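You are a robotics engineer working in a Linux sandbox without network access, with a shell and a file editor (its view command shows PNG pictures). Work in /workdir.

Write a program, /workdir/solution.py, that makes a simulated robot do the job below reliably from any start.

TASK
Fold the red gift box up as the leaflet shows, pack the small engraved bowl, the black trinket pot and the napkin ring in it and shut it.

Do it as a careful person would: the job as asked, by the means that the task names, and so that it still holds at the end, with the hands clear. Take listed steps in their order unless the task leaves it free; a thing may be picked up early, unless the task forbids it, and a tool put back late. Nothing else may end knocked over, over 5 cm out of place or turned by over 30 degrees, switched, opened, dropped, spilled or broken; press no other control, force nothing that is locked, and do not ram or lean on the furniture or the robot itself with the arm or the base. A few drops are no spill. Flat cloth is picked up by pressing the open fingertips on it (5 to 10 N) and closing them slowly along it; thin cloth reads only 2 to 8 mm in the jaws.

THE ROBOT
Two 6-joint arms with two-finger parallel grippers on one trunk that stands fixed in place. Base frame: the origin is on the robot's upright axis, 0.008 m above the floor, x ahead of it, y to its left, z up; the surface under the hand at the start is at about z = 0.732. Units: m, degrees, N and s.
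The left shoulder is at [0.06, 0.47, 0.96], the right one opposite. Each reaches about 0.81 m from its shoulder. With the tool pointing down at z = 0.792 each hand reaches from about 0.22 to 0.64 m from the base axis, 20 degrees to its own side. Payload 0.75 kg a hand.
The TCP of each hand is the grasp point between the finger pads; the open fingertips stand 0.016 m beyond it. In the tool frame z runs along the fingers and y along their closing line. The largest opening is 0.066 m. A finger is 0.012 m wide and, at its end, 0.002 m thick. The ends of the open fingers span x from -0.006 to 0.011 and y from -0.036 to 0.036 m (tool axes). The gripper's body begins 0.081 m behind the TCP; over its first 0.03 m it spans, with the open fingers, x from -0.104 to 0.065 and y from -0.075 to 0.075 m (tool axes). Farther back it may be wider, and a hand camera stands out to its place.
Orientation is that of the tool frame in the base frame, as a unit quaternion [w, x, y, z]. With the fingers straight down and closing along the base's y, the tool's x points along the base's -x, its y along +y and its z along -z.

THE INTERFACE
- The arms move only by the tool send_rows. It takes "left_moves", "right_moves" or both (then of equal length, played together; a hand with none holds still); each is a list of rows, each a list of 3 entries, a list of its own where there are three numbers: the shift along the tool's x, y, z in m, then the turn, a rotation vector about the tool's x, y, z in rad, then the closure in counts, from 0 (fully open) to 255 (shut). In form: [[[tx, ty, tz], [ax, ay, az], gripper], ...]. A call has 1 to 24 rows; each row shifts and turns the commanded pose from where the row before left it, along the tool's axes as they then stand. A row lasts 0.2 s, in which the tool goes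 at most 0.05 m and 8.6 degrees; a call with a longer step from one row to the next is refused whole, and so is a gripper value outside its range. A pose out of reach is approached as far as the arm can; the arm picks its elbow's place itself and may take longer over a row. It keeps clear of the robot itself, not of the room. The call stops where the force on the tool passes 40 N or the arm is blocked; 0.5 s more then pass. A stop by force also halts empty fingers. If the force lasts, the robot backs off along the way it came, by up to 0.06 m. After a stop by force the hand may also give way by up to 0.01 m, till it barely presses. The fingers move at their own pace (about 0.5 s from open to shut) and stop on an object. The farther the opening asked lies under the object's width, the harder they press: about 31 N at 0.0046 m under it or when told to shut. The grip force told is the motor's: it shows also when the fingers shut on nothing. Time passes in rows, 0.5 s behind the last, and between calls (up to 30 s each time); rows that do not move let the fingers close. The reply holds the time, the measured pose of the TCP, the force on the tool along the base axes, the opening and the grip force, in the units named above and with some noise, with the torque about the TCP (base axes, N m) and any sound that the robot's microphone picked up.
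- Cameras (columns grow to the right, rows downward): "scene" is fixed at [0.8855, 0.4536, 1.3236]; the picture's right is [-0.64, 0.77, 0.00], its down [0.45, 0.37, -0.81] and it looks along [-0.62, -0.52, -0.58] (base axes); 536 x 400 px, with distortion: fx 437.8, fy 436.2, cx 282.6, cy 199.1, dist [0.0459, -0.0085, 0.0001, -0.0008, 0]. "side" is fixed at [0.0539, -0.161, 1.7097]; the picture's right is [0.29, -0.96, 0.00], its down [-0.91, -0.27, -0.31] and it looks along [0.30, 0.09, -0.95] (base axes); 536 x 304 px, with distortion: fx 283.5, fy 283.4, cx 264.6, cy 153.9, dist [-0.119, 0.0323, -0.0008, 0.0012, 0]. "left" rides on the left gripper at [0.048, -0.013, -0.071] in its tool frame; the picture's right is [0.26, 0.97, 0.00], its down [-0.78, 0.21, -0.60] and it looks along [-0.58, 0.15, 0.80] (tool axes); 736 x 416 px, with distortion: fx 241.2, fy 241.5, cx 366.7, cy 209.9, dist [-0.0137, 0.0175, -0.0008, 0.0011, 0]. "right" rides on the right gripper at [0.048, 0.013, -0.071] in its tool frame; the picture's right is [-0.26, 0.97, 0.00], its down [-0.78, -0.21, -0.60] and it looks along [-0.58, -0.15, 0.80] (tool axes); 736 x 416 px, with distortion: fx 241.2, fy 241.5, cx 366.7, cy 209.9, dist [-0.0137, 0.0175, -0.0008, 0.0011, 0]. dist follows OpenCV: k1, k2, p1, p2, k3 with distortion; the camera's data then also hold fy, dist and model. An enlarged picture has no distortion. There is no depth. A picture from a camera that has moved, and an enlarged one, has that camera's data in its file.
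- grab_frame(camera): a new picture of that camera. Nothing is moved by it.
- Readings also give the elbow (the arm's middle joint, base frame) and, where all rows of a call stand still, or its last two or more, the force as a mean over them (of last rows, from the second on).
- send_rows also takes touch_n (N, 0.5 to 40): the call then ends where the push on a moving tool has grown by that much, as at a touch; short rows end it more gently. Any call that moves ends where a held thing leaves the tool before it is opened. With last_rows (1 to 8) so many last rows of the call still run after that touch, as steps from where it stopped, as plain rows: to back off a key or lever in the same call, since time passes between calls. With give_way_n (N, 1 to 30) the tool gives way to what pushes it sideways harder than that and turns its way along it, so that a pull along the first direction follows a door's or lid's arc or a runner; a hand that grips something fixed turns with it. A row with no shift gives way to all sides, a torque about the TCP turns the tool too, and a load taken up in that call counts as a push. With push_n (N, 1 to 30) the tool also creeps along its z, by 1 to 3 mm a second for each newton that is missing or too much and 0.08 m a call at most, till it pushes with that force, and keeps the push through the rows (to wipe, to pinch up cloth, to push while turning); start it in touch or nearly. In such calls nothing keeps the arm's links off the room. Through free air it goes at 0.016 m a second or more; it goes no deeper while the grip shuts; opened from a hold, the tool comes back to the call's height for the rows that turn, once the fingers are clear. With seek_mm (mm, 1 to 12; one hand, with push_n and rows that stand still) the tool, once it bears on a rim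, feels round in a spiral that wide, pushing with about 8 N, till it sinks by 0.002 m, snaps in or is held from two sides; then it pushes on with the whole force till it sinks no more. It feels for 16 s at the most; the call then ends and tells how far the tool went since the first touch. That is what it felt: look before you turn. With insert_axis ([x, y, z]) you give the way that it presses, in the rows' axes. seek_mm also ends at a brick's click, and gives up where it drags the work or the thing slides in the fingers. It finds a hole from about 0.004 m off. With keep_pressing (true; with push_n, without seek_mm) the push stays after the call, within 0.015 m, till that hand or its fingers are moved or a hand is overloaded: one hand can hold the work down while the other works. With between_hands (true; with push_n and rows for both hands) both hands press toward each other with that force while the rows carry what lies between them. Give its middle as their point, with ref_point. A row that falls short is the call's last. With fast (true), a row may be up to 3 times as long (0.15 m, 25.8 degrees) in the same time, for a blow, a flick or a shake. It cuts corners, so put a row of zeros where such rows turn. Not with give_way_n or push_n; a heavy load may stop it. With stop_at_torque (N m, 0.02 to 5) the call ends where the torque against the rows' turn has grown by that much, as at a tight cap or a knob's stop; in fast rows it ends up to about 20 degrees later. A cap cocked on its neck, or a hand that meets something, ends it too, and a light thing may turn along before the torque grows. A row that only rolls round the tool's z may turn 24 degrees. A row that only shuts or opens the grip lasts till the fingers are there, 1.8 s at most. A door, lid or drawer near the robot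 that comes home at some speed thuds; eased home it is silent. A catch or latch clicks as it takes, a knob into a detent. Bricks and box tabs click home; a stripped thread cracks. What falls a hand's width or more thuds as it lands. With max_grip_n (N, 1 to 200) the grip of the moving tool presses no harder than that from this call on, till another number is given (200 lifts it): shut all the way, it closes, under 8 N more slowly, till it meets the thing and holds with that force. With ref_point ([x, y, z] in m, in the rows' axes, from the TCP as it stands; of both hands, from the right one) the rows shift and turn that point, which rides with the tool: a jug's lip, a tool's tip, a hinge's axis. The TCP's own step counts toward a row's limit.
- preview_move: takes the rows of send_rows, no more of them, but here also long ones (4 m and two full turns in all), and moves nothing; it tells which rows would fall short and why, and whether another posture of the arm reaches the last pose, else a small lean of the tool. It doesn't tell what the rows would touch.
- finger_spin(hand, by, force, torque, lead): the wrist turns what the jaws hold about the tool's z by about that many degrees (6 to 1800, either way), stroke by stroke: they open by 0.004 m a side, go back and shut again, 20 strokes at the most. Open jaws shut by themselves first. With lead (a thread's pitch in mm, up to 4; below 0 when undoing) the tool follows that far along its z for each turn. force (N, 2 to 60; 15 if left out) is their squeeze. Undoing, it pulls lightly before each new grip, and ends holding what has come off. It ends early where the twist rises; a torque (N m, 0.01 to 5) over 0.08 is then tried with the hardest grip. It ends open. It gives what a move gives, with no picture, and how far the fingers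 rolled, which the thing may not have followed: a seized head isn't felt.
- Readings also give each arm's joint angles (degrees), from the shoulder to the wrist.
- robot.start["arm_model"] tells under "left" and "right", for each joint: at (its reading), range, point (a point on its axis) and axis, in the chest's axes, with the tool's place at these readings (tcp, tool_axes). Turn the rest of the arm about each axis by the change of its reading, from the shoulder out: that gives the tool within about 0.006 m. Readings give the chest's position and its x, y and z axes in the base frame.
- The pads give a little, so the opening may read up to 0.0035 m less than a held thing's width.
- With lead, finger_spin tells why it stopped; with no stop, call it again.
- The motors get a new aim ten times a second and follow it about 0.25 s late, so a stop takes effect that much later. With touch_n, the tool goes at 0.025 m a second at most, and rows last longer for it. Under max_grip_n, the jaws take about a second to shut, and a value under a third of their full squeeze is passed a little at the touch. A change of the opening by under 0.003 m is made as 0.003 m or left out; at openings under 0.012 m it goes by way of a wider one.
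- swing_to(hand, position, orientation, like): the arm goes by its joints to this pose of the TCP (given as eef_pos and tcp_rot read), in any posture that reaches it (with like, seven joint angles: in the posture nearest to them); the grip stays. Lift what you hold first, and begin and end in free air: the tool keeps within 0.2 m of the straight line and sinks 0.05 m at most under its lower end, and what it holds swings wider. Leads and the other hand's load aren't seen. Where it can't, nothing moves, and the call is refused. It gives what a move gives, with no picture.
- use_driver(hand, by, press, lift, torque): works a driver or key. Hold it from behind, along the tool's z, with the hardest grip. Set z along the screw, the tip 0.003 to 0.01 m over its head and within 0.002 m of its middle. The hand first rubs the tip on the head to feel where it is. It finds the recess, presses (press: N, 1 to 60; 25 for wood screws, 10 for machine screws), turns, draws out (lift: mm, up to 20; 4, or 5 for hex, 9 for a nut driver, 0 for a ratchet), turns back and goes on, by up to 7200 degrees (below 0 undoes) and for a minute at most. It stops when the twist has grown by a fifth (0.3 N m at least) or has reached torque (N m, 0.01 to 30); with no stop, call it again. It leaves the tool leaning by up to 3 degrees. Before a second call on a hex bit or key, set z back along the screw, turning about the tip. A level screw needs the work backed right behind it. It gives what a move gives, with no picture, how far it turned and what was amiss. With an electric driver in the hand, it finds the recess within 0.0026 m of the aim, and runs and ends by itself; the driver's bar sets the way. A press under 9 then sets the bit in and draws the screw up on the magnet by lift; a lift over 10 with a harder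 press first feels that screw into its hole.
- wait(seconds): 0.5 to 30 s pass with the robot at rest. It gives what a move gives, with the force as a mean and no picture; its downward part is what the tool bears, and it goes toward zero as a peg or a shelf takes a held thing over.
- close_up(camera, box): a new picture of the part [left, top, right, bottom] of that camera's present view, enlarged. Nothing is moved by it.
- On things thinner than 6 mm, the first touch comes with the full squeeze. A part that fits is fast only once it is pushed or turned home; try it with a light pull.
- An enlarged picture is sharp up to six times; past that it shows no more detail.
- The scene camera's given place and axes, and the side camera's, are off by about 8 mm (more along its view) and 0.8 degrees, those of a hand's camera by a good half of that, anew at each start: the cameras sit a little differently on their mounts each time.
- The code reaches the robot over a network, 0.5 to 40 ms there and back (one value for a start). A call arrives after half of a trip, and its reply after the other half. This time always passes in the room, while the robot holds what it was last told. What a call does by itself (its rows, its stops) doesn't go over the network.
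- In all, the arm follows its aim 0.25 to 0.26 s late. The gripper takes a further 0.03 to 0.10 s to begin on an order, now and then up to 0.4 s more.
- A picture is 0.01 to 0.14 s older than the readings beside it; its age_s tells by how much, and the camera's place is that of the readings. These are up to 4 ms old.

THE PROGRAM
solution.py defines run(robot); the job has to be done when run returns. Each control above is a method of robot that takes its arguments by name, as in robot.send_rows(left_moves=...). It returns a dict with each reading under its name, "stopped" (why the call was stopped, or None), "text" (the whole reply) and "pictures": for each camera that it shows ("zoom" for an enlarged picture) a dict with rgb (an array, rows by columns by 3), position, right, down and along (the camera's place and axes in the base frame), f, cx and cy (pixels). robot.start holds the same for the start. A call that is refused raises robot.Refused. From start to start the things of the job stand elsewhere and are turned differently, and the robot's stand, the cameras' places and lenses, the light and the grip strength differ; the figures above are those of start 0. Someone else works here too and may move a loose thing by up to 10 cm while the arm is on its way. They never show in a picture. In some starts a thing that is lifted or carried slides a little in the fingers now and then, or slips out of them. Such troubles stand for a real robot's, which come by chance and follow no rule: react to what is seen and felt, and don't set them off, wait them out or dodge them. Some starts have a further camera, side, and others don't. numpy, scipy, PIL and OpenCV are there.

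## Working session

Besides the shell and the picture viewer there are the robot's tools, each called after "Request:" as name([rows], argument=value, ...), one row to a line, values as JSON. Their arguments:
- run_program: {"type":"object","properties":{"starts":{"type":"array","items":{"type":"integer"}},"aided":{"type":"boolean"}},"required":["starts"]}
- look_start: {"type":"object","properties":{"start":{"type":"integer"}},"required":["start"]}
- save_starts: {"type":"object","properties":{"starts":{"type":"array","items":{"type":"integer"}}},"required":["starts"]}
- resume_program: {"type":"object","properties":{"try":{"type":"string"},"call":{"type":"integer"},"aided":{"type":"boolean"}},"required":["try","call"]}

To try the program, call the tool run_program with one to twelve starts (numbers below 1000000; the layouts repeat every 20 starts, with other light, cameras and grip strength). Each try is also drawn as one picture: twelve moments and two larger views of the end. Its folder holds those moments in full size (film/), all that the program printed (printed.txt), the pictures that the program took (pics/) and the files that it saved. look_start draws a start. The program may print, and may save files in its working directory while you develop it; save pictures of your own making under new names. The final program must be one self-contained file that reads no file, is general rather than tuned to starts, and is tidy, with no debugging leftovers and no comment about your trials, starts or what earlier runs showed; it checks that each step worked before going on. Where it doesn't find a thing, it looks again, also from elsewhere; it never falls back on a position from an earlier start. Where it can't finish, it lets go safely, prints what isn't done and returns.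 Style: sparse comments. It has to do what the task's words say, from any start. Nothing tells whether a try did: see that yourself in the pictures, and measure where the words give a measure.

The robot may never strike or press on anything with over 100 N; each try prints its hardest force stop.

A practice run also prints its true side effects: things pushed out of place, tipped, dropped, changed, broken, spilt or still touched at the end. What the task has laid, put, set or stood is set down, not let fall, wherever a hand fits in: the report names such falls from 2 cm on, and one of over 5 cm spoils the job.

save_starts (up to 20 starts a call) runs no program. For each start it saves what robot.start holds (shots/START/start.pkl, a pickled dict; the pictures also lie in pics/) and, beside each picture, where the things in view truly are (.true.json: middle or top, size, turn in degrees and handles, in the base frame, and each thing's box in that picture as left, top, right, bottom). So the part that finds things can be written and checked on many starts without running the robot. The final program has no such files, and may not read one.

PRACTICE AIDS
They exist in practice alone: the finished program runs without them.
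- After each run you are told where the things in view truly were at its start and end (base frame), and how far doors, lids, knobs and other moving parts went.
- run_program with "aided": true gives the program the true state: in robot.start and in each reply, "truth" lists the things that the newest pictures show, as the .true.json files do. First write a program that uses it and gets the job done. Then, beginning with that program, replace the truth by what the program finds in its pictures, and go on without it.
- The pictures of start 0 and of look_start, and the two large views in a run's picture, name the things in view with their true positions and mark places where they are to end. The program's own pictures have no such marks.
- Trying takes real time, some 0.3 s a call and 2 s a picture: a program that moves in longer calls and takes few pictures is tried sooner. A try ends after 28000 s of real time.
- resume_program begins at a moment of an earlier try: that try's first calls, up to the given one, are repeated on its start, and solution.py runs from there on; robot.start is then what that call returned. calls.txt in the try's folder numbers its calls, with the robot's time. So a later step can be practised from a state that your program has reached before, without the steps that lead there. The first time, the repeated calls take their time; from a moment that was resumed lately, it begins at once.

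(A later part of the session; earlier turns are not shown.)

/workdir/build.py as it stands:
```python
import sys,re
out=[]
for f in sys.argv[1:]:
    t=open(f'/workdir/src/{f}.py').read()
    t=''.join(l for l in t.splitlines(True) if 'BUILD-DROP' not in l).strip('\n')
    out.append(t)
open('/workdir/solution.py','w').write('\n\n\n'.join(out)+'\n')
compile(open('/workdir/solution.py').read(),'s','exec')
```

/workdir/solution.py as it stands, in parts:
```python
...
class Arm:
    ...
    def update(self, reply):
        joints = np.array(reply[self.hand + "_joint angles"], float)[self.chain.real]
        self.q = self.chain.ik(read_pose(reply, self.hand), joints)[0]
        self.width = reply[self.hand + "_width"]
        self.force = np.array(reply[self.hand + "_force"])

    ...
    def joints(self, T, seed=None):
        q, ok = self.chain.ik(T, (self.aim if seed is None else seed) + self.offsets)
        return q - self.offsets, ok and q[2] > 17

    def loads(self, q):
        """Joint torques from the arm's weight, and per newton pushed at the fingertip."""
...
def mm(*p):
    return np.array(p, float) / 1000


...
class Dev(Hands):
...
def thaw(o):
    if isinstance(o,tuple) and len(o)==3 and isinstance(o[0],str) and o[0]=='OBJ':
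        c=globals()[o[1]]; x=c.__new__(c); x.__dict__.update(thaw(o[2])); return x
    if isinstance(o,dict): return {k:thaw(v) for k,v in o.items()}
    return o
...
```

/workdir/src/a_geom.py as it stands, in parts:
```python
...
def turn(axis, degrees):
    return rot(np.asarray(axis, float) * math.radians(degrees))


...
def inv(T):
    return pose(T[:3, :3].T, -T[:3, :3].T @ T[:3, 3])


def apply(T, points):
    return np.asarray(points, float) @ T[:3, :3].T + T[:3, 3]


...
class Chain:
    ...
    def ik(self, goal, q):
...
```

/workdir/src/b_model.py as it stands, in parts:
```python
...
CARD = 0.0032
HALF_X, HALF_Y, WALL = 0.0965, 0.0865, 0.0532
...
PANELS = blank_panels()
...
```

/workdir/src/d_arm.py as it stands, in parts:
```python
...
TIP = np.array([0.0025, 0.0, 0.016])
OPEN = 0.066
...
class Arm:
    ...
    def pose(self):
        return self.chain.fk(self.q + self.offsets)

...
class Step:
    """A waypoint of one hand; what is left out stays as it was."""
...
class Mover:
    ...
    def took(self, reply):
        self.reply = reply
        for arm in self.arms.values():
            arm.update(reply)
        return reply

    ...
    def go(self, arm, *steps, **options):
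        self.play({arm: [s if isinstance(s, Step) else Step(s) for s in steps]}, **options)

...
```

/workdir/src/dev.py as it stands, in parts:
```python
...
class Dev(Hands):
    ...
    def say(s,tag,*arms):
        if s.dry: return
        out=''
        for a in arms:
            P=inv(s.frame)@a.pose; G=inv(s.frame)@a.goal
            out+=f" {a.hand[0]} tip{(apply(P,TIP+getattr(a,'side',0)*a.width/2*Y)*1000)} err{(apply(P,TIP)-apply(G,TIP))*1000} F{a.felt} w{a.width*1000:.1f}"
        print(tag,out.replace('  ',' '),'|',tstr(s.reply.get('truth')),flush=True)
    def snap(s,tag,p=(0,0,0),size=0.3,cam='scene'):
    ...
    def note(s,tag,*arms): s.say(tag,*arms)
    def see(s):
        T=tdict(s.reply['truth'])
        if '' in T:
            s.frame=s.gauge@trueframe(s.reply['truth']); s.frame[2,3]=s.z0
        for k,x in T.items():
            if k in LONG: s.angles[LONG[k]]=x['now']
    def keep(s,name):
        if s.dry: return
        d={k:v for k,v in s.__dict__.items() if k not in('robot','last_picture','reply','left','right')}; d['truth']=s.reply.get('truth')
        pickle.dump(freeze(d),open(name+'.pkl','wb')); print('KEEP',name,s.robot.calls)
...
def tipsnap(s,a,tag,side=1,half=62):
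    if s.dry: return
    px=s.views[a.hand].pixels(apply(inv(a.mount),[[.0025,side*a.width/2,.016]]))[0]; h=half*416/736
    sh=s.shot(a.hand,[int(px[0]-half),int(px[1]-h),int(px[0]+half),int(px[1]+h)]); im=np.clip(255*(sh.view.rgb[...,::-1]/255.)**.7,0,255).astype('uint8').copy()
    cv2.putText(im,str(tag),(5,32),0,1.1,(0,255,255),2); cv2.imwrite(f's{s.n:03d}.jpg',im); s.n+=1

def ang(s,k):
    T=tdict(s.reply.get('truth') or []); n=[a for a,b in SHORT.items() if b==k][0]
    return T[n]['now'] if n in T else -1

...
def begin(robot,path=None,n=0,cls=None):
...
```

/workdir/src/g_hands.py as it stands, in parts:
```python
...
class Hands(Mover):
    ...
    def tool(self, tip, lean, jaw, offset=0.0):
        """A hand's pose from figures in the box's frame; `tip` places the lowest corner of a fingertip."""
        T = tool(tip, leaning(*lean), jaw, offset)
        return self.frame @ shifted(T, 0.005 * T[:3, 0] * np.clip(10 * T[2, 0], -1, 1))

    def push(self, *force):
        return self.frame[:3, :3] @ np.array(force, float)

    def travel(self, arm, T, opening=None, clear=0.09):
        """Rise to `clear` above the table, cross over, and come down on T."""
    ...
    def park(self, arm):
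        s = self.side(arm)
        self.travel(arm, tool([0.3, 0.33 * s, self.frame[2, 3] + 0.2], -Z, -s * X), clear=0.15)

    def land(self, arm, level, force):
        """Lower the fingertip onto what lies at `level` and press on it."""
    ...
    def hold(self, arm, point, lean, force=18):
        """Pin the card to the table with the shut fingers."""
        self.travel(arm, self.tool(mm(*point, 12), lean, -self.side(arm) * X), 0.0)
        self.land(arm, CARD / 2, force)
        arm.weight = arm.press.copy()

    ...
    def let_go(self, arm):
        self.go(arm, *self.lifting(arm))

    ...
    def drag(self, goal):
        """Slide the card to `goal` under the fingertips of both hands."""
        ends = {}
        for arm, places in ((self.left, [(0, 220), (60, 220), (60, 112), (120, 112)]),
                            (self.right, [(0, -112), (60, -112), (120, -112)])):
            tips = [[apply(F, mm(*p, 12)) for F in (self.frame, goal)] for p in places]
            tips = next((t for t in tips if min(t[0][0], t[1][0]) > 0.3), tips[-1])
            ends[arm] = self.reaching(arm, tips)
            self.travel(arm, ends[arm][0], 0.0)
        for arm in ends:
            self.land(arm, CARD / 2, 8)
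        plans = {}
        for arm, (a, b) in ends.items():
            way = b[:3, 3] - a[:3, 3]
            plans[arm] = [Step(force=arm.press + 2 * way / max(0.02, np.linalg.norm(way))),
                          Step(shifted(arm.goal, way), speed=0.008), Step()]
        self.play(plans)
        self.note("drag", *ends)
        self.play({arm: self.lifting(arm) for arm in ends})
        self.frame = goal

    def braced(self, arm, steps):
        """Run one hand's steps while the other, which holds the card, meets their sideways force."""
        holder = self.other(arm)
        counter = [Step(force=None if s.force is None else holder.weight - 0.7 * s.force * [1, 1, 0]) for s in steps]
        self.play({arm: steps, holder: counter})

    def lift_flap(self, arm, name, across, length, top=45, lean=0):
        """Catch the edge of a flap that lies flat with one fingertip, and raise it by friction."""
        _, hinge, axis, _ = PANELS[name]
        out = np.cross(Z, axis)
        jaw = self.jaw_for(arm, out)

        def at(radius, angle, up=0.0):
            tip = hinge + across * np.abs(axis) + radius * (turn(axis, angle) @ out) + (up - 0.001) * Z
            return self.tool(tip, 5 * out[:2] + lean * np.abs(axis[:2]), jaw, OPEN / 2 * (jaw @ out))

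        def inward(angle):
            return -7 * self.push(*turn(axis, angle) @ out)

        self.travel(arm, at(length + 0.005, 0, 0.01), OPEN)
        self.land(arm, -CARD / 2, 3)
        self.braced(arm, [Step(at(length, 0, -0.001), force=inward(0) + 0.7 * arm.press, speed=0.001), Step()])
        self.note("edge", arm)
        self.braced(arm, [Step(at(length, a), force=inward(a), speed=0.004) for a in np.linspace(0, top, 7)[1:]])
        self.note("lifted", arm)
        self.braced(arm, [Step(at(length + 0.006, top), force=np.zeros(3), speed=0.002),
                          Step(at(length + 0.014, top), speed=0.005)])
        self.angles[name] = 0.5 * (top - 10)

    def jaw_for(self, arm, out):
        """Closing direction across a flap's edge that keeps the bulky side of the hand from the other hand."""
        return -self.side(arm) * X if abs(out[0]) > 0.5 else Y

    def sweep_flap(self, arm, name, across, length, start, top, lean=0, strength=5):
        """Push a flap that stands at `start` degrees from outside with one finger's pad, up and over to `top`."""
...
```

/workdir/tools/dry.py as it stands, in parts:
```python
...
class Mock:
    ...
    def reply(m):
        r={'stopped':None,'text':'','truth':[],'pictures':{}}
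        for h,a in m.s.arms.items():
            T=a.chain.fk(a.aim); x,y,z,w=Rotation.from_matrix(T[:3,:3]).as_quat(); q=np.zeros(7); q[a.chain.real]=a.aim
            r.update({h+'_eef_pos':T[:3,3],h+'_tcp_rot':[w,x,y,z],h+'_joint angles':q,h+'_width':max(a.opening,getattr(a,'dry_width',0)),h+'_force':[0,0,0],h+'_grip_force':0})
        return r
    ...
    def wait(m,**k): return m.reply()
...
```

```bash
cd /workdir && cat > src/x.py <<'E'
from dev import *  # BUILD-DROP
def run(robot):
    s=begin(robot,'032*/a',41); L,R=s.left,s.right; 
    s.hold(R,(40,-55),(0,-28)); s.see(); s.say('hold',R); L.side=1
    arm=L; _, hinge, axis, _ = PANELS['near_side']; out=np.cross(Z,axis); jaw=s.jaw_for(arm,out); across=.03; length=WALL
    def at(radius, angle, up=0.0):
        tip = hinge + across * np.abs(axis) + radius * (turn(axis, angle) @ out) + (up - 0.001) * Z
        return s.tool(tip, 5 * out[:2], jaw, OPEN / 2 * (jaw @ out))
    def inward(angle): return -7 * s.push(*turn(axis, angle) @ out)
    s.travel(arm, at(length + 0.005, 0, 0.01), OPEN); s.say('air',L)
    s.land(arm, -CARD / 2, 3); s.say('landed',L); tipsnap(s,L,'landed')
    s.braced(arm, [Step(at(length, 0, -0.001), force=inward(0) + 0.7 * arm.press, speed=0.001), Step()]); s.say('edge',L); tipsnap(s,L,'edge')
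    for a in (0,1,2,3,5,7,10,15):
        s.braced(arm,[Step(at(length, a), force=inward(a), speed=0.001)]); s.say(a,L)
        if a in(0,2,5,15): tipsnap(s,L,a)
E
python3 build.py a_geom b_model c_vision d_arm e_track g_hands dev x
```

```text
(no output)
```

Request:
resume_program(try="032_start11", call=41, aided=true)

```text
start 11: the program ran to its end; ended at 93 s after 19 calls; force stops 0; side effects: bx box is still touched; bx box left side is still touched; picture: runs/033_start11/film.png
truly, at the start (base frame, m): red gift box middle [0.422, 0.003, 0.742], turned -14.0 degrees; small engraved bowl middle [0.322, -0.313, 0.752], turned -149.0 degrees; red gift box inside top [0.422, 0.005, 0.744], turned -14.0 degrees; black trinket pot middle [0.232, -0.185, 0.752], turned -84.0 degrees; napkin ring middle [0.5, -0.292, 0.753], turned -84.0 degrees; red gift box left side middle [0.303, 0.034, 0.742], turned to 0.0 degrees (shut 90.0, open 0.0); red gift box left front ear middle [0.275, -0.075, 0.742], turned to -0.0 degrees (shut 90.0, open 0.0); red gift box inner wall middle [0.379, -0.164, 0.742], turned to -0.0 degrees (shut 90.0, open 0.0); red gift box left back ear middle [0.331, 0.143, 0.742], turned to 0.0 degrees (shut 90.0, open 0.0); red gift box front wall middle [0.394, -0.106, 0.742], turned to -0.0 degrees (shut 90.0, open 0.0); red gift box wall top middle [0.387, -0.135, 0.742], turned to -0.0 degrees (shut 90.0, open 0.0); red gift box back wall middle [0.45, 0.113, 0.742], turned to -0.0 degrees (shut 90.0, open 0.0); red gift box left lid wing middle [0.368, 0.249, 0.742], turned to 0.0 degrees (shut 90.0, open 0.0); red gift box right front ear middle [0.513, -0.136, 0.742], turned to -0.0 degrees (shut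 90.0, open 0.0); red gift box right side middle [0.541, -0.027, 0.742], turned to 0.0 degrees (shut 90.0, open 0.0); red gift box lid middle [0.477, 0.218, 0.742], turned to 0.0 degrees (shut 90.0, open 0.0)
truly, at the end (base frame, m): red gift box middle [0.409, 0.061, 0.742], turned -5.0 degrees; small engraved bowl middle [0.322, -0.313, 0.752], turned -149.0 degrees; red gift box inside top [0.409, 0.063, 0.744], turned -5.0 degrees; black trinket pot middle [0.232, -0.185, 0.752], turned -84.0 degrees; napkin ring middle [0.5, -0.292, 0.753], turned -84.0 degrees; red gift box left side middle [0.287, 0.073, 0.747], turned to 10.0 degrees (shut 90.0, open 0.0); red gift box front wall middle [0.399, -0.051, 0.742], turned to 0.0 degrees (shut 90.0, open 0.0); red gift box left back ear middle [0.298, 0.185, 0.747], turned to 0.0 degrees (shut 90.0, open 0.0); red gift box wall top middle [0.396, -0.081, 0.742], turned to 0.1 degrees (shut 90.0, open 0.0); red gift box right front ear middle [0.521, -0.062, 0.742], turned to 0.0 degrees (shut 90.0, open 0.0); red gift box right side middle [0.532, 0.05, 0.742], turned to 0.0 degrees (shut 90.0, open 0.0); red gift box inner wall middle [0.393, -0.11, 0.742], turned to -0.0 degrees (shut 90.0, open 0.0); red gift box back wall middle [0.42, 0.174, 0.742], turned to 0.0 degrees (shut 90.0, open 0.0); red gift box left front ear middle [0.277, -0.039, 0.747], turned to 0.0 degrees (shut 90.0, open 0.0); red gift box left lid wing middle [0.318, 0.296, 0.742], turned to 0.0 degrees (shut 90.0, open 0.0); red gift box right back ear middle [0.542, 0.162, 0.742], turned to 0.0 degrees (shut 90.0, open 0.0)
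truly, parts that move: red gift box left side turns from 90 (shut) to 0 (open) degrees: 0 at the start, 0 to 10 on the way, 10 at the end; red gift box left front ear turns from 90 (shut) to 0 (open) degrees: -0 at the start, -0 to -0 on the way, 0 at the end; red gift box inner wall turns from 90 (shut) to 0 (open) degrees: -0 at the start, -0 to -0 on the way, -0 at the end; red gift box left back ear turns from 90 (shut) to 0 (open) degrees: 0 at the start, 0 to 0 on the way, 0 at the end; red gift box front wall turns from 90 (shut) to 0 (open) degrees: -0 at the start, -0 to -0 on the way, 0 at the end; red gift box wall top turns from 90 (shut) to 0 (open) degrees: -0 at the start, -0 to 0.1 on the way, 0.1 at the end; red gift box back wall turns from 90 (shut) to 0 (open) degrees: -0 at the start, -0 to -0 on the way, 0 at the end; red gift box left lid wing turns from 90 (shut) to 0 (open) degrees: 0 at the start, 0 to 0 on the way, 0 at the end
hold  r tip[ 42.4 -50.9  4.6] err[ 2.4 -0.3 0.7] F[ 1.  2. -18.4] w0.0 |  box[409, 63, 742] y-5 t0
air  l tip[-155.4  30.8  10.4] err[-0.7 0.9 1.6] F[ 0.3 -1.1 -6. ] w65.9 |  box[409, 63, 742] y-5 t0
landed  l tip[-155.6  31.3  -1.3] err[-1.  1.3 0.3] F[ 0.1 -0.1 -3.9] w65.9 |  box[409, 63, 742] y-5 t0
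edge  l tip[-150.5  31.5  -1.1] err[-0.8 0.9 0.8] F[ 7.8 -1.1 -3.5] w65.9 |  box[409, 62, 742] y-5 t0
0  l tip[-150.  31.6  -1.1] err[-0.3 1.1 -0.2] F[ 6.6 -1.5 -0.4] w65.9 |  box[409, 62, 742] y-5 t0
1  l tip[-150.  31.6  -1. ] err[-0.3 1. -1. ] F[ 5.8 -0.2 5. ] w65.9 |  box[409, 62, 742] y-5 t0
2  l tip[-150.  31.6  -0.8] err[-0.3 0.9 -1.7] F[5.5 0.1 5.4] w65.9 |  box[409, 62, 742] y-5 t0
3  l tip[-150.  31.6  -0.9] err[-0.4 0.9 -2.7] F[5. 0.5 6.3] w65.9 |  box[409, 62, 742] y-5 t0
5  l tip[-149.9  31.9  0.5] err[-0.5 1.2 -3.2] F[4.6 0.8 7.6] w65.9 | nS=2 box[409, 61, 742] y-5 t0
7  l tip[-150.  31.8  2.1] err[-0.8 1.1 -3.4] F[4.5 1. 7.8] w65.9 | nS=4 box[409, 61, 742] y-5 t0
10  l tip[-149.6  31.8  3.8] err[-0.8 1.1 -4.5] F[4.1 1.5 8.8] w65.9 | nS=6 box[409, 61, 742] y-5 t0
15  l tip[-149.1  32.1  7.6] err[-1.3 1.6 -5.1] F[3.8 0.9 4.8] w65.9 | nS=10 box[409, 61, 742] y-5 t0
```

```bash
cd /workdir && python3 - <<'E'
import re
p='src/g_hands.py'; t=open(p).read()
t=t.replace("return -7 * self.push(*turn(axis, angle) @ out)","return -10 * self.push(*turn(axis, angle) @ out)")
t=t.replace("""        self.braced(arm, [Step(at(length, a), force=inward(a), speed=0.004) for a in np.linspace(0, top, 7)[1:]])
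""","""        self.braced(arm, [Step(at(length, a), force=inward(a), speed=0.001) for a in (0, 0.45 / length)])
        self.note("start", arm)
        self.braced(arm, [Step(at(length, a), force=inward(a), speed=0.003)
                          for a in np.linspace(0.45 / length, top, 6)[1:]])
""")
t=t.replace("self.land(arm, CARD / 2, 8)","self.land(arm, CARD / 2, 14)")
open(p,'w').write(t)
E
cat > src/x.py <<'E'
from dev import *  # BUILD-DROP
def drag(s,x,y,yaw):
    s.drag(s.gauge@pose(turn(Z,yaw),[x,y,0])@pose(None,Z*(inv(s.gauge)@s.frame)[2,3])); s.see(); s.say('moved')
def dwell(s,t,k):
    s.took(s.robot.wait(seconds=t)); print('dwell',t,ang(s,k))
def run(robot):
    s=begin(robot,'032*/a',41); L,R=s.left,s.right; 
    s.hold(R,(40,-55),(0,-28)); s.see(); L.side=1
    s.lift_flap(L,'near_side',.03,WALL); s.see(); s.say('set')
    back=s.sweep_flap(L,'near_side',.03,WALL,max(8,s.angles['near_side']-3),150); s.say('top',L,R); s.snap('top',size=.5)
    for t in (0,5,10,30,30):
        if t: dwell(s,t,'nS')
        s.braced(L,[Step(T,force=np.zeros(3),speed=.01) for T in back[:-4]]); s.say(f'back{t}')
        s.braced(L,[Step(T,speed=.01) for T in back[-5::-1]]+[Step(force=np.array([2,0,-4.]))])
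    s.braced(L,[Step(T,force=np.zeros(3),speed=.01) for T in back[:-4]]); s.snap('end',size=.5)
    s.park(L); s.let_go(R); s.park(R); s.see(); s.say('end'); s.keep('b')
E
python3 build.py a_geom b_model c_vision d_arm e_track g_hands dev x
```

```text
(no output)
```

Request:
resume_program(try="032_start11", call=41, aided=true)

```text
start 11: the program ran to its end; ended at 222 s after 31 calls; force stops 0; side effects: none; picture: runs/034_start11/film.png
truly, at the start (base frame, m): red gift box middle [0.422, 0.003, 0.742], turned -14.0 degrees; small engraved bowl middle [0.322, -0.313, 0.752], turned -149.0 degrees; red gift box inside top [0.422, 0.005, 0.744], turned -14.0 degrees; black trinket pot middle [0.232, -0.185, 0.752], turned -84.0 degrees; napkin ring middle [0.5, -0.292, 0.753], turned -84.0 degrees; red gift box left side middle [0.303, 0.034, 0.742], turned to 0.0 degrees (shut 90.0, open 0.0); red gift box left front ear middle [0.275, -0.075, 0.742], turned to -0.0 degrees (shut 90.0, open 0.0); red gift box inner wall middle [0.379, -0.164, 0.742], turned to -0.0 degrees (shut 90.0, open 0.0); red gift box left back ear middle [0.331, 0.143, 0.742], turned to 0.0 degrees (shut 90.0, open 0.0); red gift box front wall middle [0.394, -0.106, 0.742], turned to -0.0 degrees (shut 90.0, open 0.0); red gift box wall top middle [0.387, -0.135, 0.742], turned to -0.0 degrees (shut 90.0, open 0.0); red gift box back wall middle [0.45, 0.113, 0.742], turned to -0.0 degrees (shut 90.0, open 0.0); red gift box left lid wing middle [0.368, 0.249, 0.742], turned to 0.0 degrees (shut 90.0, open 0.0); red gift box right front ear middle [0.513, -0.136, 0.742], turned to -0.0 degrees (shut 90.0, open 0.0); red gift box right side middle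 [0.541, -0.027, 0.742], turned to 0.0 degrees (shut 90.0, open 0.0); red gift box lid middle [0.477, 0.218, 0.742], turned to 0.0 degrees (shut 90.0, open 0.0)
truly, at the end (base frame, m): red gift box middle [0.41, 0.06, 0.742], turned -6.0 degrees; small engraved bowl middle [0.322, -0.313, 0.752], turned -149.0 degrees; red gift box inside top [0.41, 0.062, 0.744], turned -6.0 degrees; black trinket pot middle [0.232, -0.185, 0.752], turned -84.0 degrees; napkin ring middle [0.5, -0.292, 0.753], turned -84.0 degrees; red gift box left lid wing middle [0.323, 0.296, 0.742], turned to 0.0 degrees (shut 90.0, open 0.0); red gift box left back ear middle [0.3, 0.186, 0.746], turned to -0.0 degrees (shut 90.0, open 0.0); red gift box lid middle [0.434, 0.28, 0.742], turned to 0.0 degrees (shut 90.0, open 0.0); red gift box lid flap middle [0.445, 0.383, 0.742], turned to 0.0 degrees (shut 90.0, open 0.0); red gift box back wall middle [0.422, 0.173, 0.742], turned to -0.0 degrees (shut 90.0, open 0.0); red gift box inner wall middle [0.391, -0.111, 0.742], turned to -0.0 degrees (shut 90.0, open 0.0); red gift box right lid wing middle [0.546, 0.271, 0.742], turned to 0.0 degrees (shut 90.0, open 0.0); red gift box left side middle [0.288, 0.074, 0.746], turned to 7.7 degrees (shut 90.0, open 0.0); red gift box wall top middle [0.394, -0.082, 0.742], turned to 0.1 degrees (shut 90.0, open 0.0); red gift box left front ear middle [0.275, -0.038, 0.746], turned to 0.0 degrees (shut 90.0, open 0.0); red gift box front wall middle [0.397, -0.052, 0.742], turned to 0.0 degrees (shut 90.0, open 0.0)
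truly, parts that move: red gift box left side turns from 90 (shut) to 0 (open) degrees: 0 at the start, 0 to 7.8 on the way, 7.7 at the end; red gift box left front ear turns from 90 (shut) to 0 (open) degrees: -0 at the start, -0 to -0 on the way, 0 at the end; red gift box inner wall turns from 90 (shut) to 0 (open) degrees: -0 at the start, -0 to -0 on the way, -0 at the end; red gift box left back ear turns from 90 (shut) to 0 (open) degrees: 0 at the start, 0 to 0 on the way, -0 at the end; red gift box front wall turns from 90 (shut) to 0 (open) degrees: -0 at the start, -0 to -0 on the way, 0 at the end; red gift box wall top turns from 90 (shut) to 0 (open) degrees: -0 at the start, -0 to 0.1 on the way, 0.1 at the end; red gift box back wall turns from 90 (shut) to 0 (open) degrees: -0 at the start, -0 to -0 on the way, -0 at the end; red gift box left lid wing turns from 90 (shut) to 0 (open) degrees: 0 at the start, 0 to 0 on the way, 0 at the end
edge  l tip[-150.6  32.1  -1.4] err[-0.9 1.4 0.7] F[ 9.8 -1. -2.1] w66.2 |  box[409, 62, 742] y-5 t0
start  l tip[-149.5  33.   1.1] err[-0.3 2.3 -5.5] F[5.6 0.4 3.5] w66.2 | nS=3 box[410, 62, 742] y-5 t0
lifted  l tip[-126.6  35.6  33.3] err[ 7.4 5.6 -2.8] F[-1.8 2.1 13.4] w65.9 | nS=6 box[410, 61, 742] y-6 t0
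set  | nS=6 box[410, 61, 742] y-6 t0
top  l tip[-57.  33.4 20.1] err[ 2.9 3.3 -2.9] F[ 1.1 -0.7 -0.7] w65.9 r tip[ 40.5 -51.6  4.6] err[ 0.8 -3.6 0.7] F[ 0.1  3.9 -17. ] w0.0 | nS=8 box[410, 61, 742] y-6 t0
back0  | nS=8 box[410, 61, 742] y-6 t0
dwell 5 7.8
back5  | nS=8 box[410, 61, 742] y-6 t0
dwell 10 7.8
back10  | nS=8 box[410, 61, 742] y-6 t0
dwell 30 7.7
back30  | nS=8 box[410, 61, 742] y-6 t0
dwell 30 7.7
back30  | nS=8 box[410, 61, 742] y-6 t0
end  | nS=8 box[410, 60, 742] y-6 t0
KEEP b 72
```

```bash
cd /workdir && cat > src/x.py <<'E'
from dev import *  # BUILD-DROP
def run(robot):
    s=begin(robot,'032*/a',41); L,R=s.left,s.right; 
    s.hold(R,(40,-55),(0,-28)); s.see(); L.side=1
    arm=L; _, hinge, axis, _ = PANELS['near_side']; out=np.cross(Z,axis); jaw=s.jaw_for(arm,out); across=.03; length=WALL
    def at(radius, angle, up=0.0):
        tip = hinge + across * np.abs(axis) + radius * (turn(axis, angle) @ out) + (up - 0.001) * Z
        return s.tool(tip, 5 * out[:2], jaw, OPEN / 2 * (jaw @ out))
    def inward(angle,f=10): return -f * s.push(*turn(axis, angle) @ out)
    def polar():
        p=apply(inv(s.frame)@arm.pose,TIP+arm.width/2*(jaw@out)*Y)-hinge
        return math.hypot(p@out,p[2]),math.degrees(math.atan2(p[2],p@out))
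    s.travel(arm, at(length + 0.005, 0, 0.01), OPEN)
    s.land(arm, -CARD / 2, 3)
    s.braced(arm, [Step(at(length, 0, -0.001), force=inward(0) + 0.7 * arm.press, speed=0.001), Step()]); s.say('edge',L)
    for a in (0,4,8,12,16,20,24,28,32,36,40,45,50,55,60):
        s.braced(arm,[Step(at(length, a), force=inward(a), speed=0.002)]); r,th=polar()
        trail=arm.chain.ik(arm.command,arm.q)[0]-arm.q
        print(a,f'r{r*1000:.1f} th{th:.1f} nS{ang(s,"nS"):.1f}',arm.felt,arm.force,np.round(trail,2).tolist(),np.round(arm.aim-arm.q,2).tolist(),arm.lead)
        if a in(12,20,28,36): tipsnap(s,L,a)
E
python3 build.py a_geom b_model c_vision d_arm e_track g_hands dev x
```

```text
(no output)
```

Request:
resume_program(try="032_start11", call=41, aided=true)

```text
start 11: the program ran to its end; ended at 100 s after 24 calls; force stops 0; side effects: bx box is still touched; bx box left side is still touched; picture: runs/035_start11/film.png
truly, at the start (base frame, m): red gift box middle [0.422, 0.003, 0.742], turned -14.0 degrees; small engraved bowl middle [0.322, -0.313, 0.752], turned -149.0 degrees; red gift box inside top [0.422, 0.005, 0.744], turned -14.0 degrees; black trinket pot middle [0.232, -0.185, 0.752], turned -84.0 degrees; napkin ring middle [0.5, -0.292, 0.753], turned -84.0 degrees; red gift box left side middle [0.303, 0.034, 0.742], turned to 0.0 degrees (shut 90.0, open 0.0); red gift box left front ear middle [0.275, -0.075, 0.742], turned to -0.0 degrees (shut 90.0, open 0.0); red gift box inner wall middle [0.379, -0.164, 0.742], turned to -0.0 degrees (shut 90.0, open 0.0); red gift box left back ear middle [0.331, 0.143, 0.742], turned to 0.0 degrees (shut 90.0, open 0.0); red gift box front wall middle [0.394, -0.106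, 0.742], turned to -0.0 degrees (shut 90.0, open 0.0); red gift box wall top middle [0.387, -0.135, 0.742], turned to -0.0 degrees (shut 90.0, open 0.0); red gift box back wall middle [0.45, 0.113, 0.742], turned to -0.0 degrees (shut 90.0, open 0.0); red gift box left lid wing middle [0.368, 0.249, 0.742], turned to 0.0 degrees (shut 90.0, open 0.0); red gift box right front ear middle [0.513, -0.136, 0.742], turned to -0.0 degrees (shut 90.0, open 0.0); red gift box right side middle [0.541, -0.027, 0.742], turned to 0.0 degrees (shut 90.0, open 0.0); red gift box lid middle [0.477, 0.218, 0.742], turned to 0.0 degrees (shut 90.0, open 0.0)
truly, at the end (base frame, m): red gift box middle [0.411, 0.061, 0.742], turned -6.0 degrees; small engraved bowl middle [0.322, -0.313, 0.752], turned -149.0 degrees; red gift box inside top [0.411, 0.063, 0.744], turned -6.0 degrees; black trinket pot middle [0.232, -0.185, 0.752], turned -84.0 degrees; napkin ring middle [0.5, -0.292, 0.753], turned -84.0 degrees; red gift box left side middle [0.299, 0.074, 0.764], turned to 53.7 degrees (shut 90.0, open 0.0); red gift box front wall middle [0.398, -0.051, 0.742], turned to 0.0 degrees (shut 90.0, open 0.0); red gift box left back ear middle [0.311, 0.186, 0.764], turned to 0.0 degrees (shut 90.0, open 0.0); red gift box wall top middle [0.395, -0.081, 0.742], turned to 0.1 degrees (shut 90.0, open 0.0); red gift box right front ear middle [0.52, -0.064, 0.742], turned to 0.0 degrees (shut 90.0, open 0.0); red gift box right side middle [0.533, 0.048, 0.742], turned to 0.0 degrees (shut 90.0, open 0.0); red gift box inner wall middle [0.392, -0.11, 0.742], turned to -0.0 degrees (shut 90.0, open 0.0); red gift box back wall middle [0.423, 0.174, 0.742], turned to 0.0 degrees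 (shut 90.0, open 0.0); red gift box left front ear middle [0.287, -0.038, 0.764], turned to 0.0 degrees (shut 90.0, open 0.0); red gift box right back ear middle [0.545, 0.16, 0.742], turned to 0.0 degrees (shut 90.0, open 0.0); red gift box left lid wing middle [0.323, 0.297, 0.742], turned to 0.0 degrees (shut 90.0, open 0.0)
truly, parts that move: red gift box left side turns from 90 (shut) to 0 (open) degrees: 0 at the start, 0 to 53.7 on the way, 53.7 at the end; red gift box left front ear turns from 90 (shut) to 0 (open) degrees: -0 at the start, -0 to -0 on the way, 0 at the end; red gift box inner wall turns from 90 (shut) to 0 (open) degrees: -0 at the start, -0 to -0 on the way, -0 at the end; red gift box left back ear turns from 90 (shut) to 0 (open) degrees: 0 at the start, 0 to 0 on the way, 0 at the end; red gift box front wall turns from 90 (shut) to 0 (open) degrees: -0 at the start, -0 to -0 on the way, 0 at the end; red gift box wall top turns from 90 (shut) to 0 (open) degrees: -0 at the start, -0 to 0.1 on the way, 0.1 at the end; red gift box back wall turns from 90 (shut) to 0 (open) degrees: -0 at the start, -0 to -0 on the way, 0 at the end; red gift box left lid wing turns from 90 (shut) to 0 (open) degrees: 0 at the start, 0 to 0 on the way, 0 at the end
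w66.2 |  box[409, 62, 742] y-5 t0
0 r53.6 th-1.5 nS0.0 [ 8.  -0.2  4.2] [-15.5   7.8  -2.3] [-1.43, -2.41, -1.53, -1.48, -0.94, 0.65] [-0.12, 0.07, -0.24, 0.52, 0.15, 0.82] [-1.  -0.7 -1.   0.2  1.  -1. ]
4 r53.6 th-1.5 nS0.1 [6.7 0.5 4.3] [-13.2   4.3  -5.5] [-1.46, -3.21, -1.4, -1.18, -0.62, 0.46] [-0.16, -0.48, -0.15, 0.68, 0.46, 0.63] [-1. -1. -1.  1.  1. -1.]
8 r53.6 th1.3 nS2.8 [6.2 1.2 5.6] [-13.    2.9  -5.2] [-1.5, -3.24, -1.43, -1.17, -0.41, 0.58] [-0.2, -0.58, -0.23, 0.68, 0.65, 0.76] [-1. -1. -1.  1.  1. -1.]
12 r53.2 th4.9 nS6.5 [6.4 0.7 2.3] [-12.2   3.3  -5.8] [-1.53, -3.23, -1.31, -1.06, -0.53, 0.33] [-0.25, -0.66, -0.17, 0.77, 0.52, 0.51] [-1. -1. -1.  1.  1. -1.]
16 r53.0 th8.2 nS10.0 [5.8 1.2 4.1] [-12.1   2.5  -6.5] [-1.52, -3.14, -1.4, -1.04, -0.36, 0.34] [-0.25, -0.65, -0.31, 0.76, 0.66, 0.52] [-1. -1. -1.  1.  1. -1.]
20 r52.5 th10.6 nS12.1 [5.6 0.9 2.7] [-12.2   3.9  -5.7] [-1.49, -3.27, -1.32, -0.93, -0.4, 0.15] [-0.25, -0.87, -0.29, 0.82, 0.6, 0.33] [-1. -1. -1.  1.  1. -1.]
24 r51.9 th13.6 nS14.8 [3.6 1.9 6.9] [-11.4   3.5  -5.9] [-1.45, -3.11, -1.65, -0.65, 0.03, -0.18] [-0.24, -0.79, -0.69, 1.05, 0.99, -0.01] [-1. -1. -1.  1.  1. -1.]
28 r51.7 th17.8 nS18.8 [3.9 1.6 5.5] [-11.5   4.   -6.4] [-1.43, -3.0, -1.56, -0.69, -0.08, -0.01] [-0.26, -0.75, -0.66, 0.95, 0.83, 0.17] [-1. -1. -1.  1.  1. -1.]
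32 r51.6 th23.1 nS23.7 [ 6.  -0.2  1.1] [-10.5   4.4  -4.4] [-1.27, -2.96, -1.13, -1.05, -0.75, 0.5] [-0.13, -0.78, -0.3, 0.51, 0.12, 0.68] [-1. -1. -1.  1.  1. -1.]
36 r51.5 th26.5 nS26.8 [3.8 1.7 6.8] [-11.8   3.6  -2.7] [-1.32, -2.67, -1.56, -0.8, -0.08, 0.34] [-0.23, -0.57, -0.8, 0.67, 0.74, 0.53] [-1. -1. -1.  1.  1. -1.]
40 r51.6 th30.4 nS30.9 [5.5 0.4 3.4] [-11.9   3.5  -3.3] [-1.22, -2.72, -1.21, -1.09, -0.56, 0.8] [-0.18, -0.69, -0.52, 0.28, 0.2, 0.98] [-1. -1. -1.  1.  1. -1.]
45 r51.4 th34.8 nS35.2 [3.7 1.8 7.4] [-11.7   3.6  -2.2] [-1.26, -2.42, -1.54, -0.86, -0.06, 0.54] [-0.29, -0.48, -0.94, 0.38, 0.62, 0.73] [-1. -1. -1.  1.  1. -1.]
50 r51.4 th41.4 nS41.5 [4.6 0.2 2.3] [-11.5   3.9  -0.8] [-1.12, -2.29, -1.18, -0.86, -0.5, 0.53] [-0.22, -0.42, -0.67, 0.23, 0.09, 0.72] [-1. -1. -1.  1.  1. -1.]
55 r51.6 th45.6 nS45.5 [2.7 2.  8.8] [-10.5   2.    0.1] [-1.11, -1.87, -1.62, -0.76, 0.09, 0.48] [-0.29, -0.13, -1.19, 0.17, 0.58, 0.67] [-1.  -0.9 -1.   1.   1.  -1. ]
60 r51.6 th53.8 nS53.7 [ 3.7 -0.3 -1.9] [-9.8  7.   3.4] [-0.89, -0.7, -1.02, -0.56, -0.48, 0.19] [-0.15, -0.1, -0.68, 0.2, -0.1, 0.39] [-1. -0. -1.  1.  1. -1.]
```

```bash
cd /workdir && cat > /tmp/t.py <<'E'
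import sys,pickle,glob; import numpy as np
G={'__name__':'sol'}; exec(open('/workdir/solution.py').read(),G); globals().update(G)
d=thaw(pickle.load(open('runs/032_start11/a.pkl','rb'))); L=d['arms']['left']; s=Dev.__new__(Dev); s.__dict__.update(d); s.left=L
np.set_printoptions(precision=3,suppress=True)
T=s.tool(mm(-148,30,10),(-5,0),-X,.033); q,ok=L.joints(T,np.array([-50,0,60,0,70,100.])); print(q,ok)
w,lev=L.loads(q); print('weight',w); print(lev); print(L.chain.axis)
E
python3 /tmp/t.py; cat tools/lag2.py | head -30; ls runs
```

```text
[ 59.413  32.516 102.466  -8.349  42.136 150.066] True
weight [ 0.     6.605  2.436  0.074 -0.032  0.008]
[[-0.367 -0.239 -0.   ]
 [-0.105  0.177 -0.438]
 [-0.217  0.367 -0.226]
 [-0.129 -0.06  -0.014]
 [-0.089  0.196 -0.012]
 [ 0.002 -0.     0.   ]]
[[ 0.     0.    -1.   ]
 [ 0.895  0.447  0.   ]
 [ 0.895  0.447  0.   ]
 [-0.431  0.864 -0.258]
 [ 0.895  0.447 -0.   ]
 [ 0.007 -0.014  1.   ]]
import sys; sys.path.insert(0,'/workdir/tools')
from flatfit import *
am,D=pickle.load(open('runs/009_start12/d.pkl','rb')); DOWN=np.diag([-1.,1,-1])
def grav(C,q):
    T,p,a=C.links(q)
    com=[(1,0.7*p[2]+0.3*p[1],0.8),(2,p[2]+0.35*(p[4]-p[2]),0.32),(3,p[2]+0.85*(p[4]-p[2]),0.41),(4,p[4]+0.045*T[:3,2],0.12),(5,apply(T,[-0.012,0,-0.1]),0.6)]
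    return np.array([sum(m*np.cross(c-p[j],-9.81*Z)@a[j] for k,c,m in com if k>=j) for j in range(6)])
for h,sg,d0 in(('left',1,[-0.34,-1.54,0.01,0.14,0.09,-0.35]),('right',-1,[0.48,-1.82,0.2,-0.04,-0.13,-0.05])):
    C=Chain(am[h],np.array([0,0,.9598])); G=pose(turn(Z,-45*sg)@DOWN,[0.3,0.3*sg,0.98]); qg=C.ik(G,C.at)[0]; M=C.fk(qg-d0)
    O=[d for d in D if d[0]==h]
    from scipy.optimize import least_squares
    S=np.array([d[4] for d in O]); tau=np.array([grav(C,d[3]) for d in O]); k=np.array([d[1]%4 for d in O])
    JJ=[C.jacobian(d[3])[1] for d in O]; cm=[C.fk(d[6]) for d in O]; me=[C.fk(d[3]) for d in O]
    def lag(x):
        out=[]
        for J,c,m in zip(JJ,cm,me):
            c=G@twist(x[:6])@inv(G)@c; out.append(np.degrees(np.linalg.solve(J,np.r_[c[:3,3]-m[:3,3],rotvec(c[:3,:3]@m[:3,:3].T)])))
        return np.array(out)
    lg=lag(np.zeros(6))
    for j in range(6):
        A=np.c_[S[:,j],S[:,j]*abs(tau[:,j]),tau[:,j],np.ones(40)] if j==1 else np.c_[S[:,j],tau[:,j]] if j!=2 else np.c_[S[:,j],tau[:,j]]
        x=np.linalg.lstsq(A,lg[:,j],rcond=None)[0]; r=lg[:,j]-A@x
        np.set_printoptions(precision=3); print(h,j,x,r.std().round(2),r.mean().round(2),np.array([(r*S[:,j])[k==i].mean() for i in range(4)]))
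002_start6
003_start6
004_start6
006_start12
007_start12
008_start12
009_start12
010_start12
011_start12
012_start12
013_start12
014_start12
015_start12
016_start12
017_start12
018_start12
019_start12
020_start12
021_start6
022_start6
023_start6
024_start6
025_start6
026_start6
027_start6
028_start6
029_start11
030_start11
031_start11
032_start11
033_start11
034_start11
035_start11
```

```bash
cd /workdir && cat > src/x.py <<'E'
from dev import *  # BUILD-DROP
def run(robot):
    s=begin(robot,'032*/a',41); L,R=s.left,s.right; 
    s.hold(R,(40,-55),(0,-28)); s.see(); L.side=1
    arm=L; _, hinge, axis, _ = PANELS['near_side']; out=np.cross(Z,axis); jaw=s.jaw_for(arm,out); across=.03; length=WALL
    def at(radius, angle, up=0.0):
        tip = hinge + across * np.abs(axis) + radius * (turn(axis, angle) @ out) + (up - 0.001) * Z
        return s.tool(tip, 6 * out[:2], jaw, .025 * (jaw @ out))
    def inward(angle,f=7): return -f * s.push(*turn(axis, angle) @ out)
    def polar():
        p=apply(inv(s.frame)@arm.pose,TIP+arm.width/2*(jaw@out)*Y)-hinge
        return math.hypot(p@out,p[2]),math.degrees(math.atan2(p[2],p@out))
    def pr(a):
        r,th=polar(); print(a,f'r{r*1000:.1f} th{th:.1f} nS{ang(s,"nS"):.1f} w{arm.width*1000:.1f} g{s.reply["left_grip_force"]}',arm.felt,arm.force)
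    for g in (4,8):
        s.travel(arm, at(length, 0, 0.01), OPEN)
        s.land(arm, -CARD / 2, 3); pr('landed')
        arm.opening=0; s.go(arm,Step(),Step(force=inward(0,4)),max_grip_n=g); pr('shut'); s.took(s.robot.wait(seconds=1)); pr('wait')
        for a in (0,4,8,12,16,20):
            s.braced(arm,[Step(at(length, a), force=inward(a), speed=0.002)]); pr(a)
        s.braced(arm,[Step(at(length, 10), force=inward(10), speed=0.002)]); pr(a)
        s.braced(arm,[Step(at(length, -2), force=inward(0,4), speed=0.002)]); pr(a)
        s.braced(arm,[Step(opening=OPEN,force=np.zeros(3))]);pr('open'); s.see()
E
python3 build.py a_geom b_model c_vision d_arm e_track g_hands dev x
```

```text
(no output)
```

Request:
resume_program(try="032_start11", call=41, aided=true)

```text
start 11: the program ran to its end; ended at 123 s after 28 calls; force stops 0; side effects: bx box is still touched; picture: runs/036_start11/film.png
truly, at the start (base frame, m): red gift box middle [0.422, 0.003, 0.742], turned -14.0 degrees; small engraved bowl middle [0.322, -0.313, 0.752], turned -149.0 degrees; red gift box inside top [0.422, 0.005, 0.744], turned -14.0 degrees; black trinket pot middle [0.232, -0.185, 0.752], turned -84.0 degrees; napkin ring middle [0.5, -0.292, 0.753], turned -84.0 degrees; red gift box left side middle [0.303, 0.034, 0.742], turned to 0.0 degrees (shut 90.0, open 0.0); red gift box left front ear middle [0.275, -0.075, 0.742], turned to -0.0 degrees (shut 90.0, open 0.0); red gift box inner wall middle [0.379, -0.164, 0.742], turned to -0.0 degrees (shut 90.0, open 0.0); red gift box left back ear middle [0.331, 0.143, 0.742], turned to 0.0 degrees (shut 90.0, open 0.0); red gift box front wall middle [0.394, -0.106, 0.742], turned to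 -0.0 degrees (shut 90.0, open 0.0); red gift box wall top middle [0.387, -0.135, 0.742], turned to -0.0 degrees (shut 90.0, open 0.0); red gift box back wall middle [0.45, 0.113, 0.742], turned to -0.0 degrees (shut 90.0, open 0.0); red gift box left lid wing middle [0.368, 0.249, 0.742], turned to 0.0 degrees (shut 90.0, open 0.0); red gift box right front ear middle [0.513, -0.136, 0.742], turned to -0.0 degrees (shut 90.0, open 0.0); red gift box right side middle [0.541, -0.027, 0.742], turned to 0.0 degrees (shut 90.0, open 0.0); red gift box lid middle [0.477, 0.218, 0.742], turned to 0.0 degrees (shut 90.0, open 0.0)
truly, at the end (base frame, m): red gift box middle [0.412, 0.06, 0.742], turned -7.0 degrees; small engraved bowl middle [0.322, -0.313, 0.752], turned -149.0 degrees; red gift box inside top [0.412, 0.062, 0.744], turned -7.0 degrees; black trinket pot middle [0.232, -0.185, 0.752], turned -84.0 degrees; napkin ring middle [0.5, -0.292, 0.753], turned -84.0 degrees; red gift box left side middle [0.289, 0.074, 0.742], turned to -0.0 degrees (shut 90.0, open 0.0); red gift box front wall middle [0.399, -0.052, 0.742], turned to 0.0 degrees (shut 90.0, open 0.0); red gift box left back ear middle [0.302, 0.186, 0.742], turned to 0.0 degrees (shut 90.0, open 0.0); red gift box wall top middle [0.395, -0.082, 0.742], turned to 0.1 degrees (shut 90.0, open 0.0); red gift box right front ear middle [0.521, -0.066, 0.742], turned to 0.0 degrees (shut 90.0, open 0.0); red gift box right side middle [0.534, 0.046, 0.742], turned to 0.0 degrees (shut 90.0, open 0.0); red gift box inner wall middle [0.392, -0.111, 0.742], turned to -0.0 degrees (shut 90.0, open 0.0); red gift box back wall middle [0.425, 0.173, 0.742], turned to 0.0 degrees (shut 90.0, open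 0.0); red gift box left front ear middle [0.277, -0.037, 0.742], turned to 0.0 degrees (shut 90.0, open 0.0); red gift box left lid wing middle [0.326, 0.296, 0.742], turned to 0.0 degrees (shut 90.0, open 0.0); red gift box right back ear middle [0.547, 0.158, 0.742], turned to 0.0 degrees (shut 90.0, open 0.0)
truly, parts that move: red gift box left side turns from 90 (shut) to 0 (open) degrees: 0 at the start, 0 to 13.5 on the way, -0 at the end; red gift box left front ear turns from 90 (shut) to 0 (open) degrees: -0 at the start, -0 to -0 on the way, 0 at the end; red gift box inner wall turns from 90 (shut) to 0 (open) degrees: -0 at the start, -0 to -0 on the way, -0 at the end; red gift box left back ear turns from 90 (shut) to 0 (open) degrees: 0 at the start, 0 to 0 on the way, 0 at the end; red gift box front wall turns from 90 (shut) to 0 (open) degrees: -0 at the start, -0 to -0 on the way, 0 at the end; red gift box wall top turns from 90 (shut) to 0 (open) degrees: -0 at the start, -0 to 0.1 on the way, 0.1 at the end; red gift box back wall turns from 90 (shut) to 0 (open) degrees: -0 at the start, -0 to -0 on the way, 0 at the end; red gift box left lid wing turns from 90 (shut) to 0 (open) degrees: 0 at the start, 0 to 0 on the way, 0 at the end
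landed r62.1 th-1.2 nS0.0 w65.9 g0.0 [  0.8  -1.4 -10.4] [ 0.6 -1.6 11.9]
shut r60.7 th-1.3 nS0.0 w52.2 g4.2 [ 7.8 -1.5 -7.6] [-8.9  3.3 15.3]
wait r60.7 th-1.3 nS0.0 w52.2 g4.3 [ 7.8 -1.5 -7.6] [-10.7   3.8  14.1]
0 r60.3 th-1.3 nS0.0 w52.5 g6.1 [10.3 -2.  -9.4] [-13.6   4.6  15.4]
4 r55.3 th0.4 nS1.8 w52.2 g4.1 [4.  1.1 3.3] [-6.5 -0.9 -6.2]
8 r55.3 th3.3 nS5.0 w52.2 g4.0 [ 4.3 -0.3 -2.1] [-8.6  2.5 -5.8]
12 r54.9 th6.1 nS7.7 w52.2 g4.2 [ 4.5 -0.4 -3.3] [-10.    2.8  -7.2]
16 r54.5 th8.8 nS10.5 w52.2 g4.8 [ 4.5  0.3 -0.2] [-9.8  1.8 -6.4]
20 r54.3 th11.8 nS13.5 w52.2 g4.0 [3.5 1.1 3.5] [-9.1  2.8 -6.3]
20 r54.0 th6.6 nS8.2 w52.2 g4.8 [ 6.6 -2.  -6.4] [-8.3  3.5  1.6]
20 r54.0 th-1.3 nS-0.0 w51.8 g3.9 [ 4.6 -3.2 -9.5] [-5.9  6.2  6.7]
open r55.6 th-1.5 nS-0.0 w65.1 g0.0 [-2.6 -1.7 -4.4] [3.2 0.5 5.8]
landed r62.0 th-1.3 nS-0.0 w65.5 g0.1 [ 1.1 -0.8 -5.3] [ 1.9 -0.8  9.9]
shut r53.8 th-1.4 nS0.0 w41.1 g4.2 [ 5.8 -1.2 -6.8] [-10.6   6.2   5.3]
wait r53.4 th-1.5 nS0.0 w39.2 g5.9 [ 5.7 -1.  -6.5] [-11.4   5.    5.1]
0 r53.4 th-1.4 nS-0.0 w39.2 g6.2 [ 8.9 -1.  -4. ] [-13.7   5.   12.6]
4 r52.3 th-0.2 nS1.1 w37.7 g6.4 [ 7.6 -0.7 -1.9] [-9.3  0.5 -4.5]
8 r52.1 th2.1 nS3.6 w37.7 g5.7 [6.4 0.5 4.8] [-10.9   2.4  -5.8]
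12 r51.6 th4.9 nS6.1 w37.7 g6.8 [ 7.1 -0.8  0.6] [-12.6   4.   -5.8]
16 r51.3 th8.1 nS9.2 w38.1 g7.6 [5.9 0.9 5.7] [-11.8   2.7  -6.1]
20 r51.4 th11.5 nS12.6 w37.7 g6.4 [5.3 1.2 4.9] [-12.6   3.5  -6.2]
20 r51.0 th6.9 nS8.2 w38.1 g7.4 [ 8.7 -2.2 -5.9] [-12.5   4.5   2.4]
20 r49.8 th-1.5 nS-0.0 w35.9 g5.3 [ 5.8 -2.2 -4.7] [-11.2   9.7   8.5]
open r54.1 th-1.3 nS-0.0 w65.1 g0.0 [-3.8 -1.1  2.1] [3.7 1.8 5.5]
```

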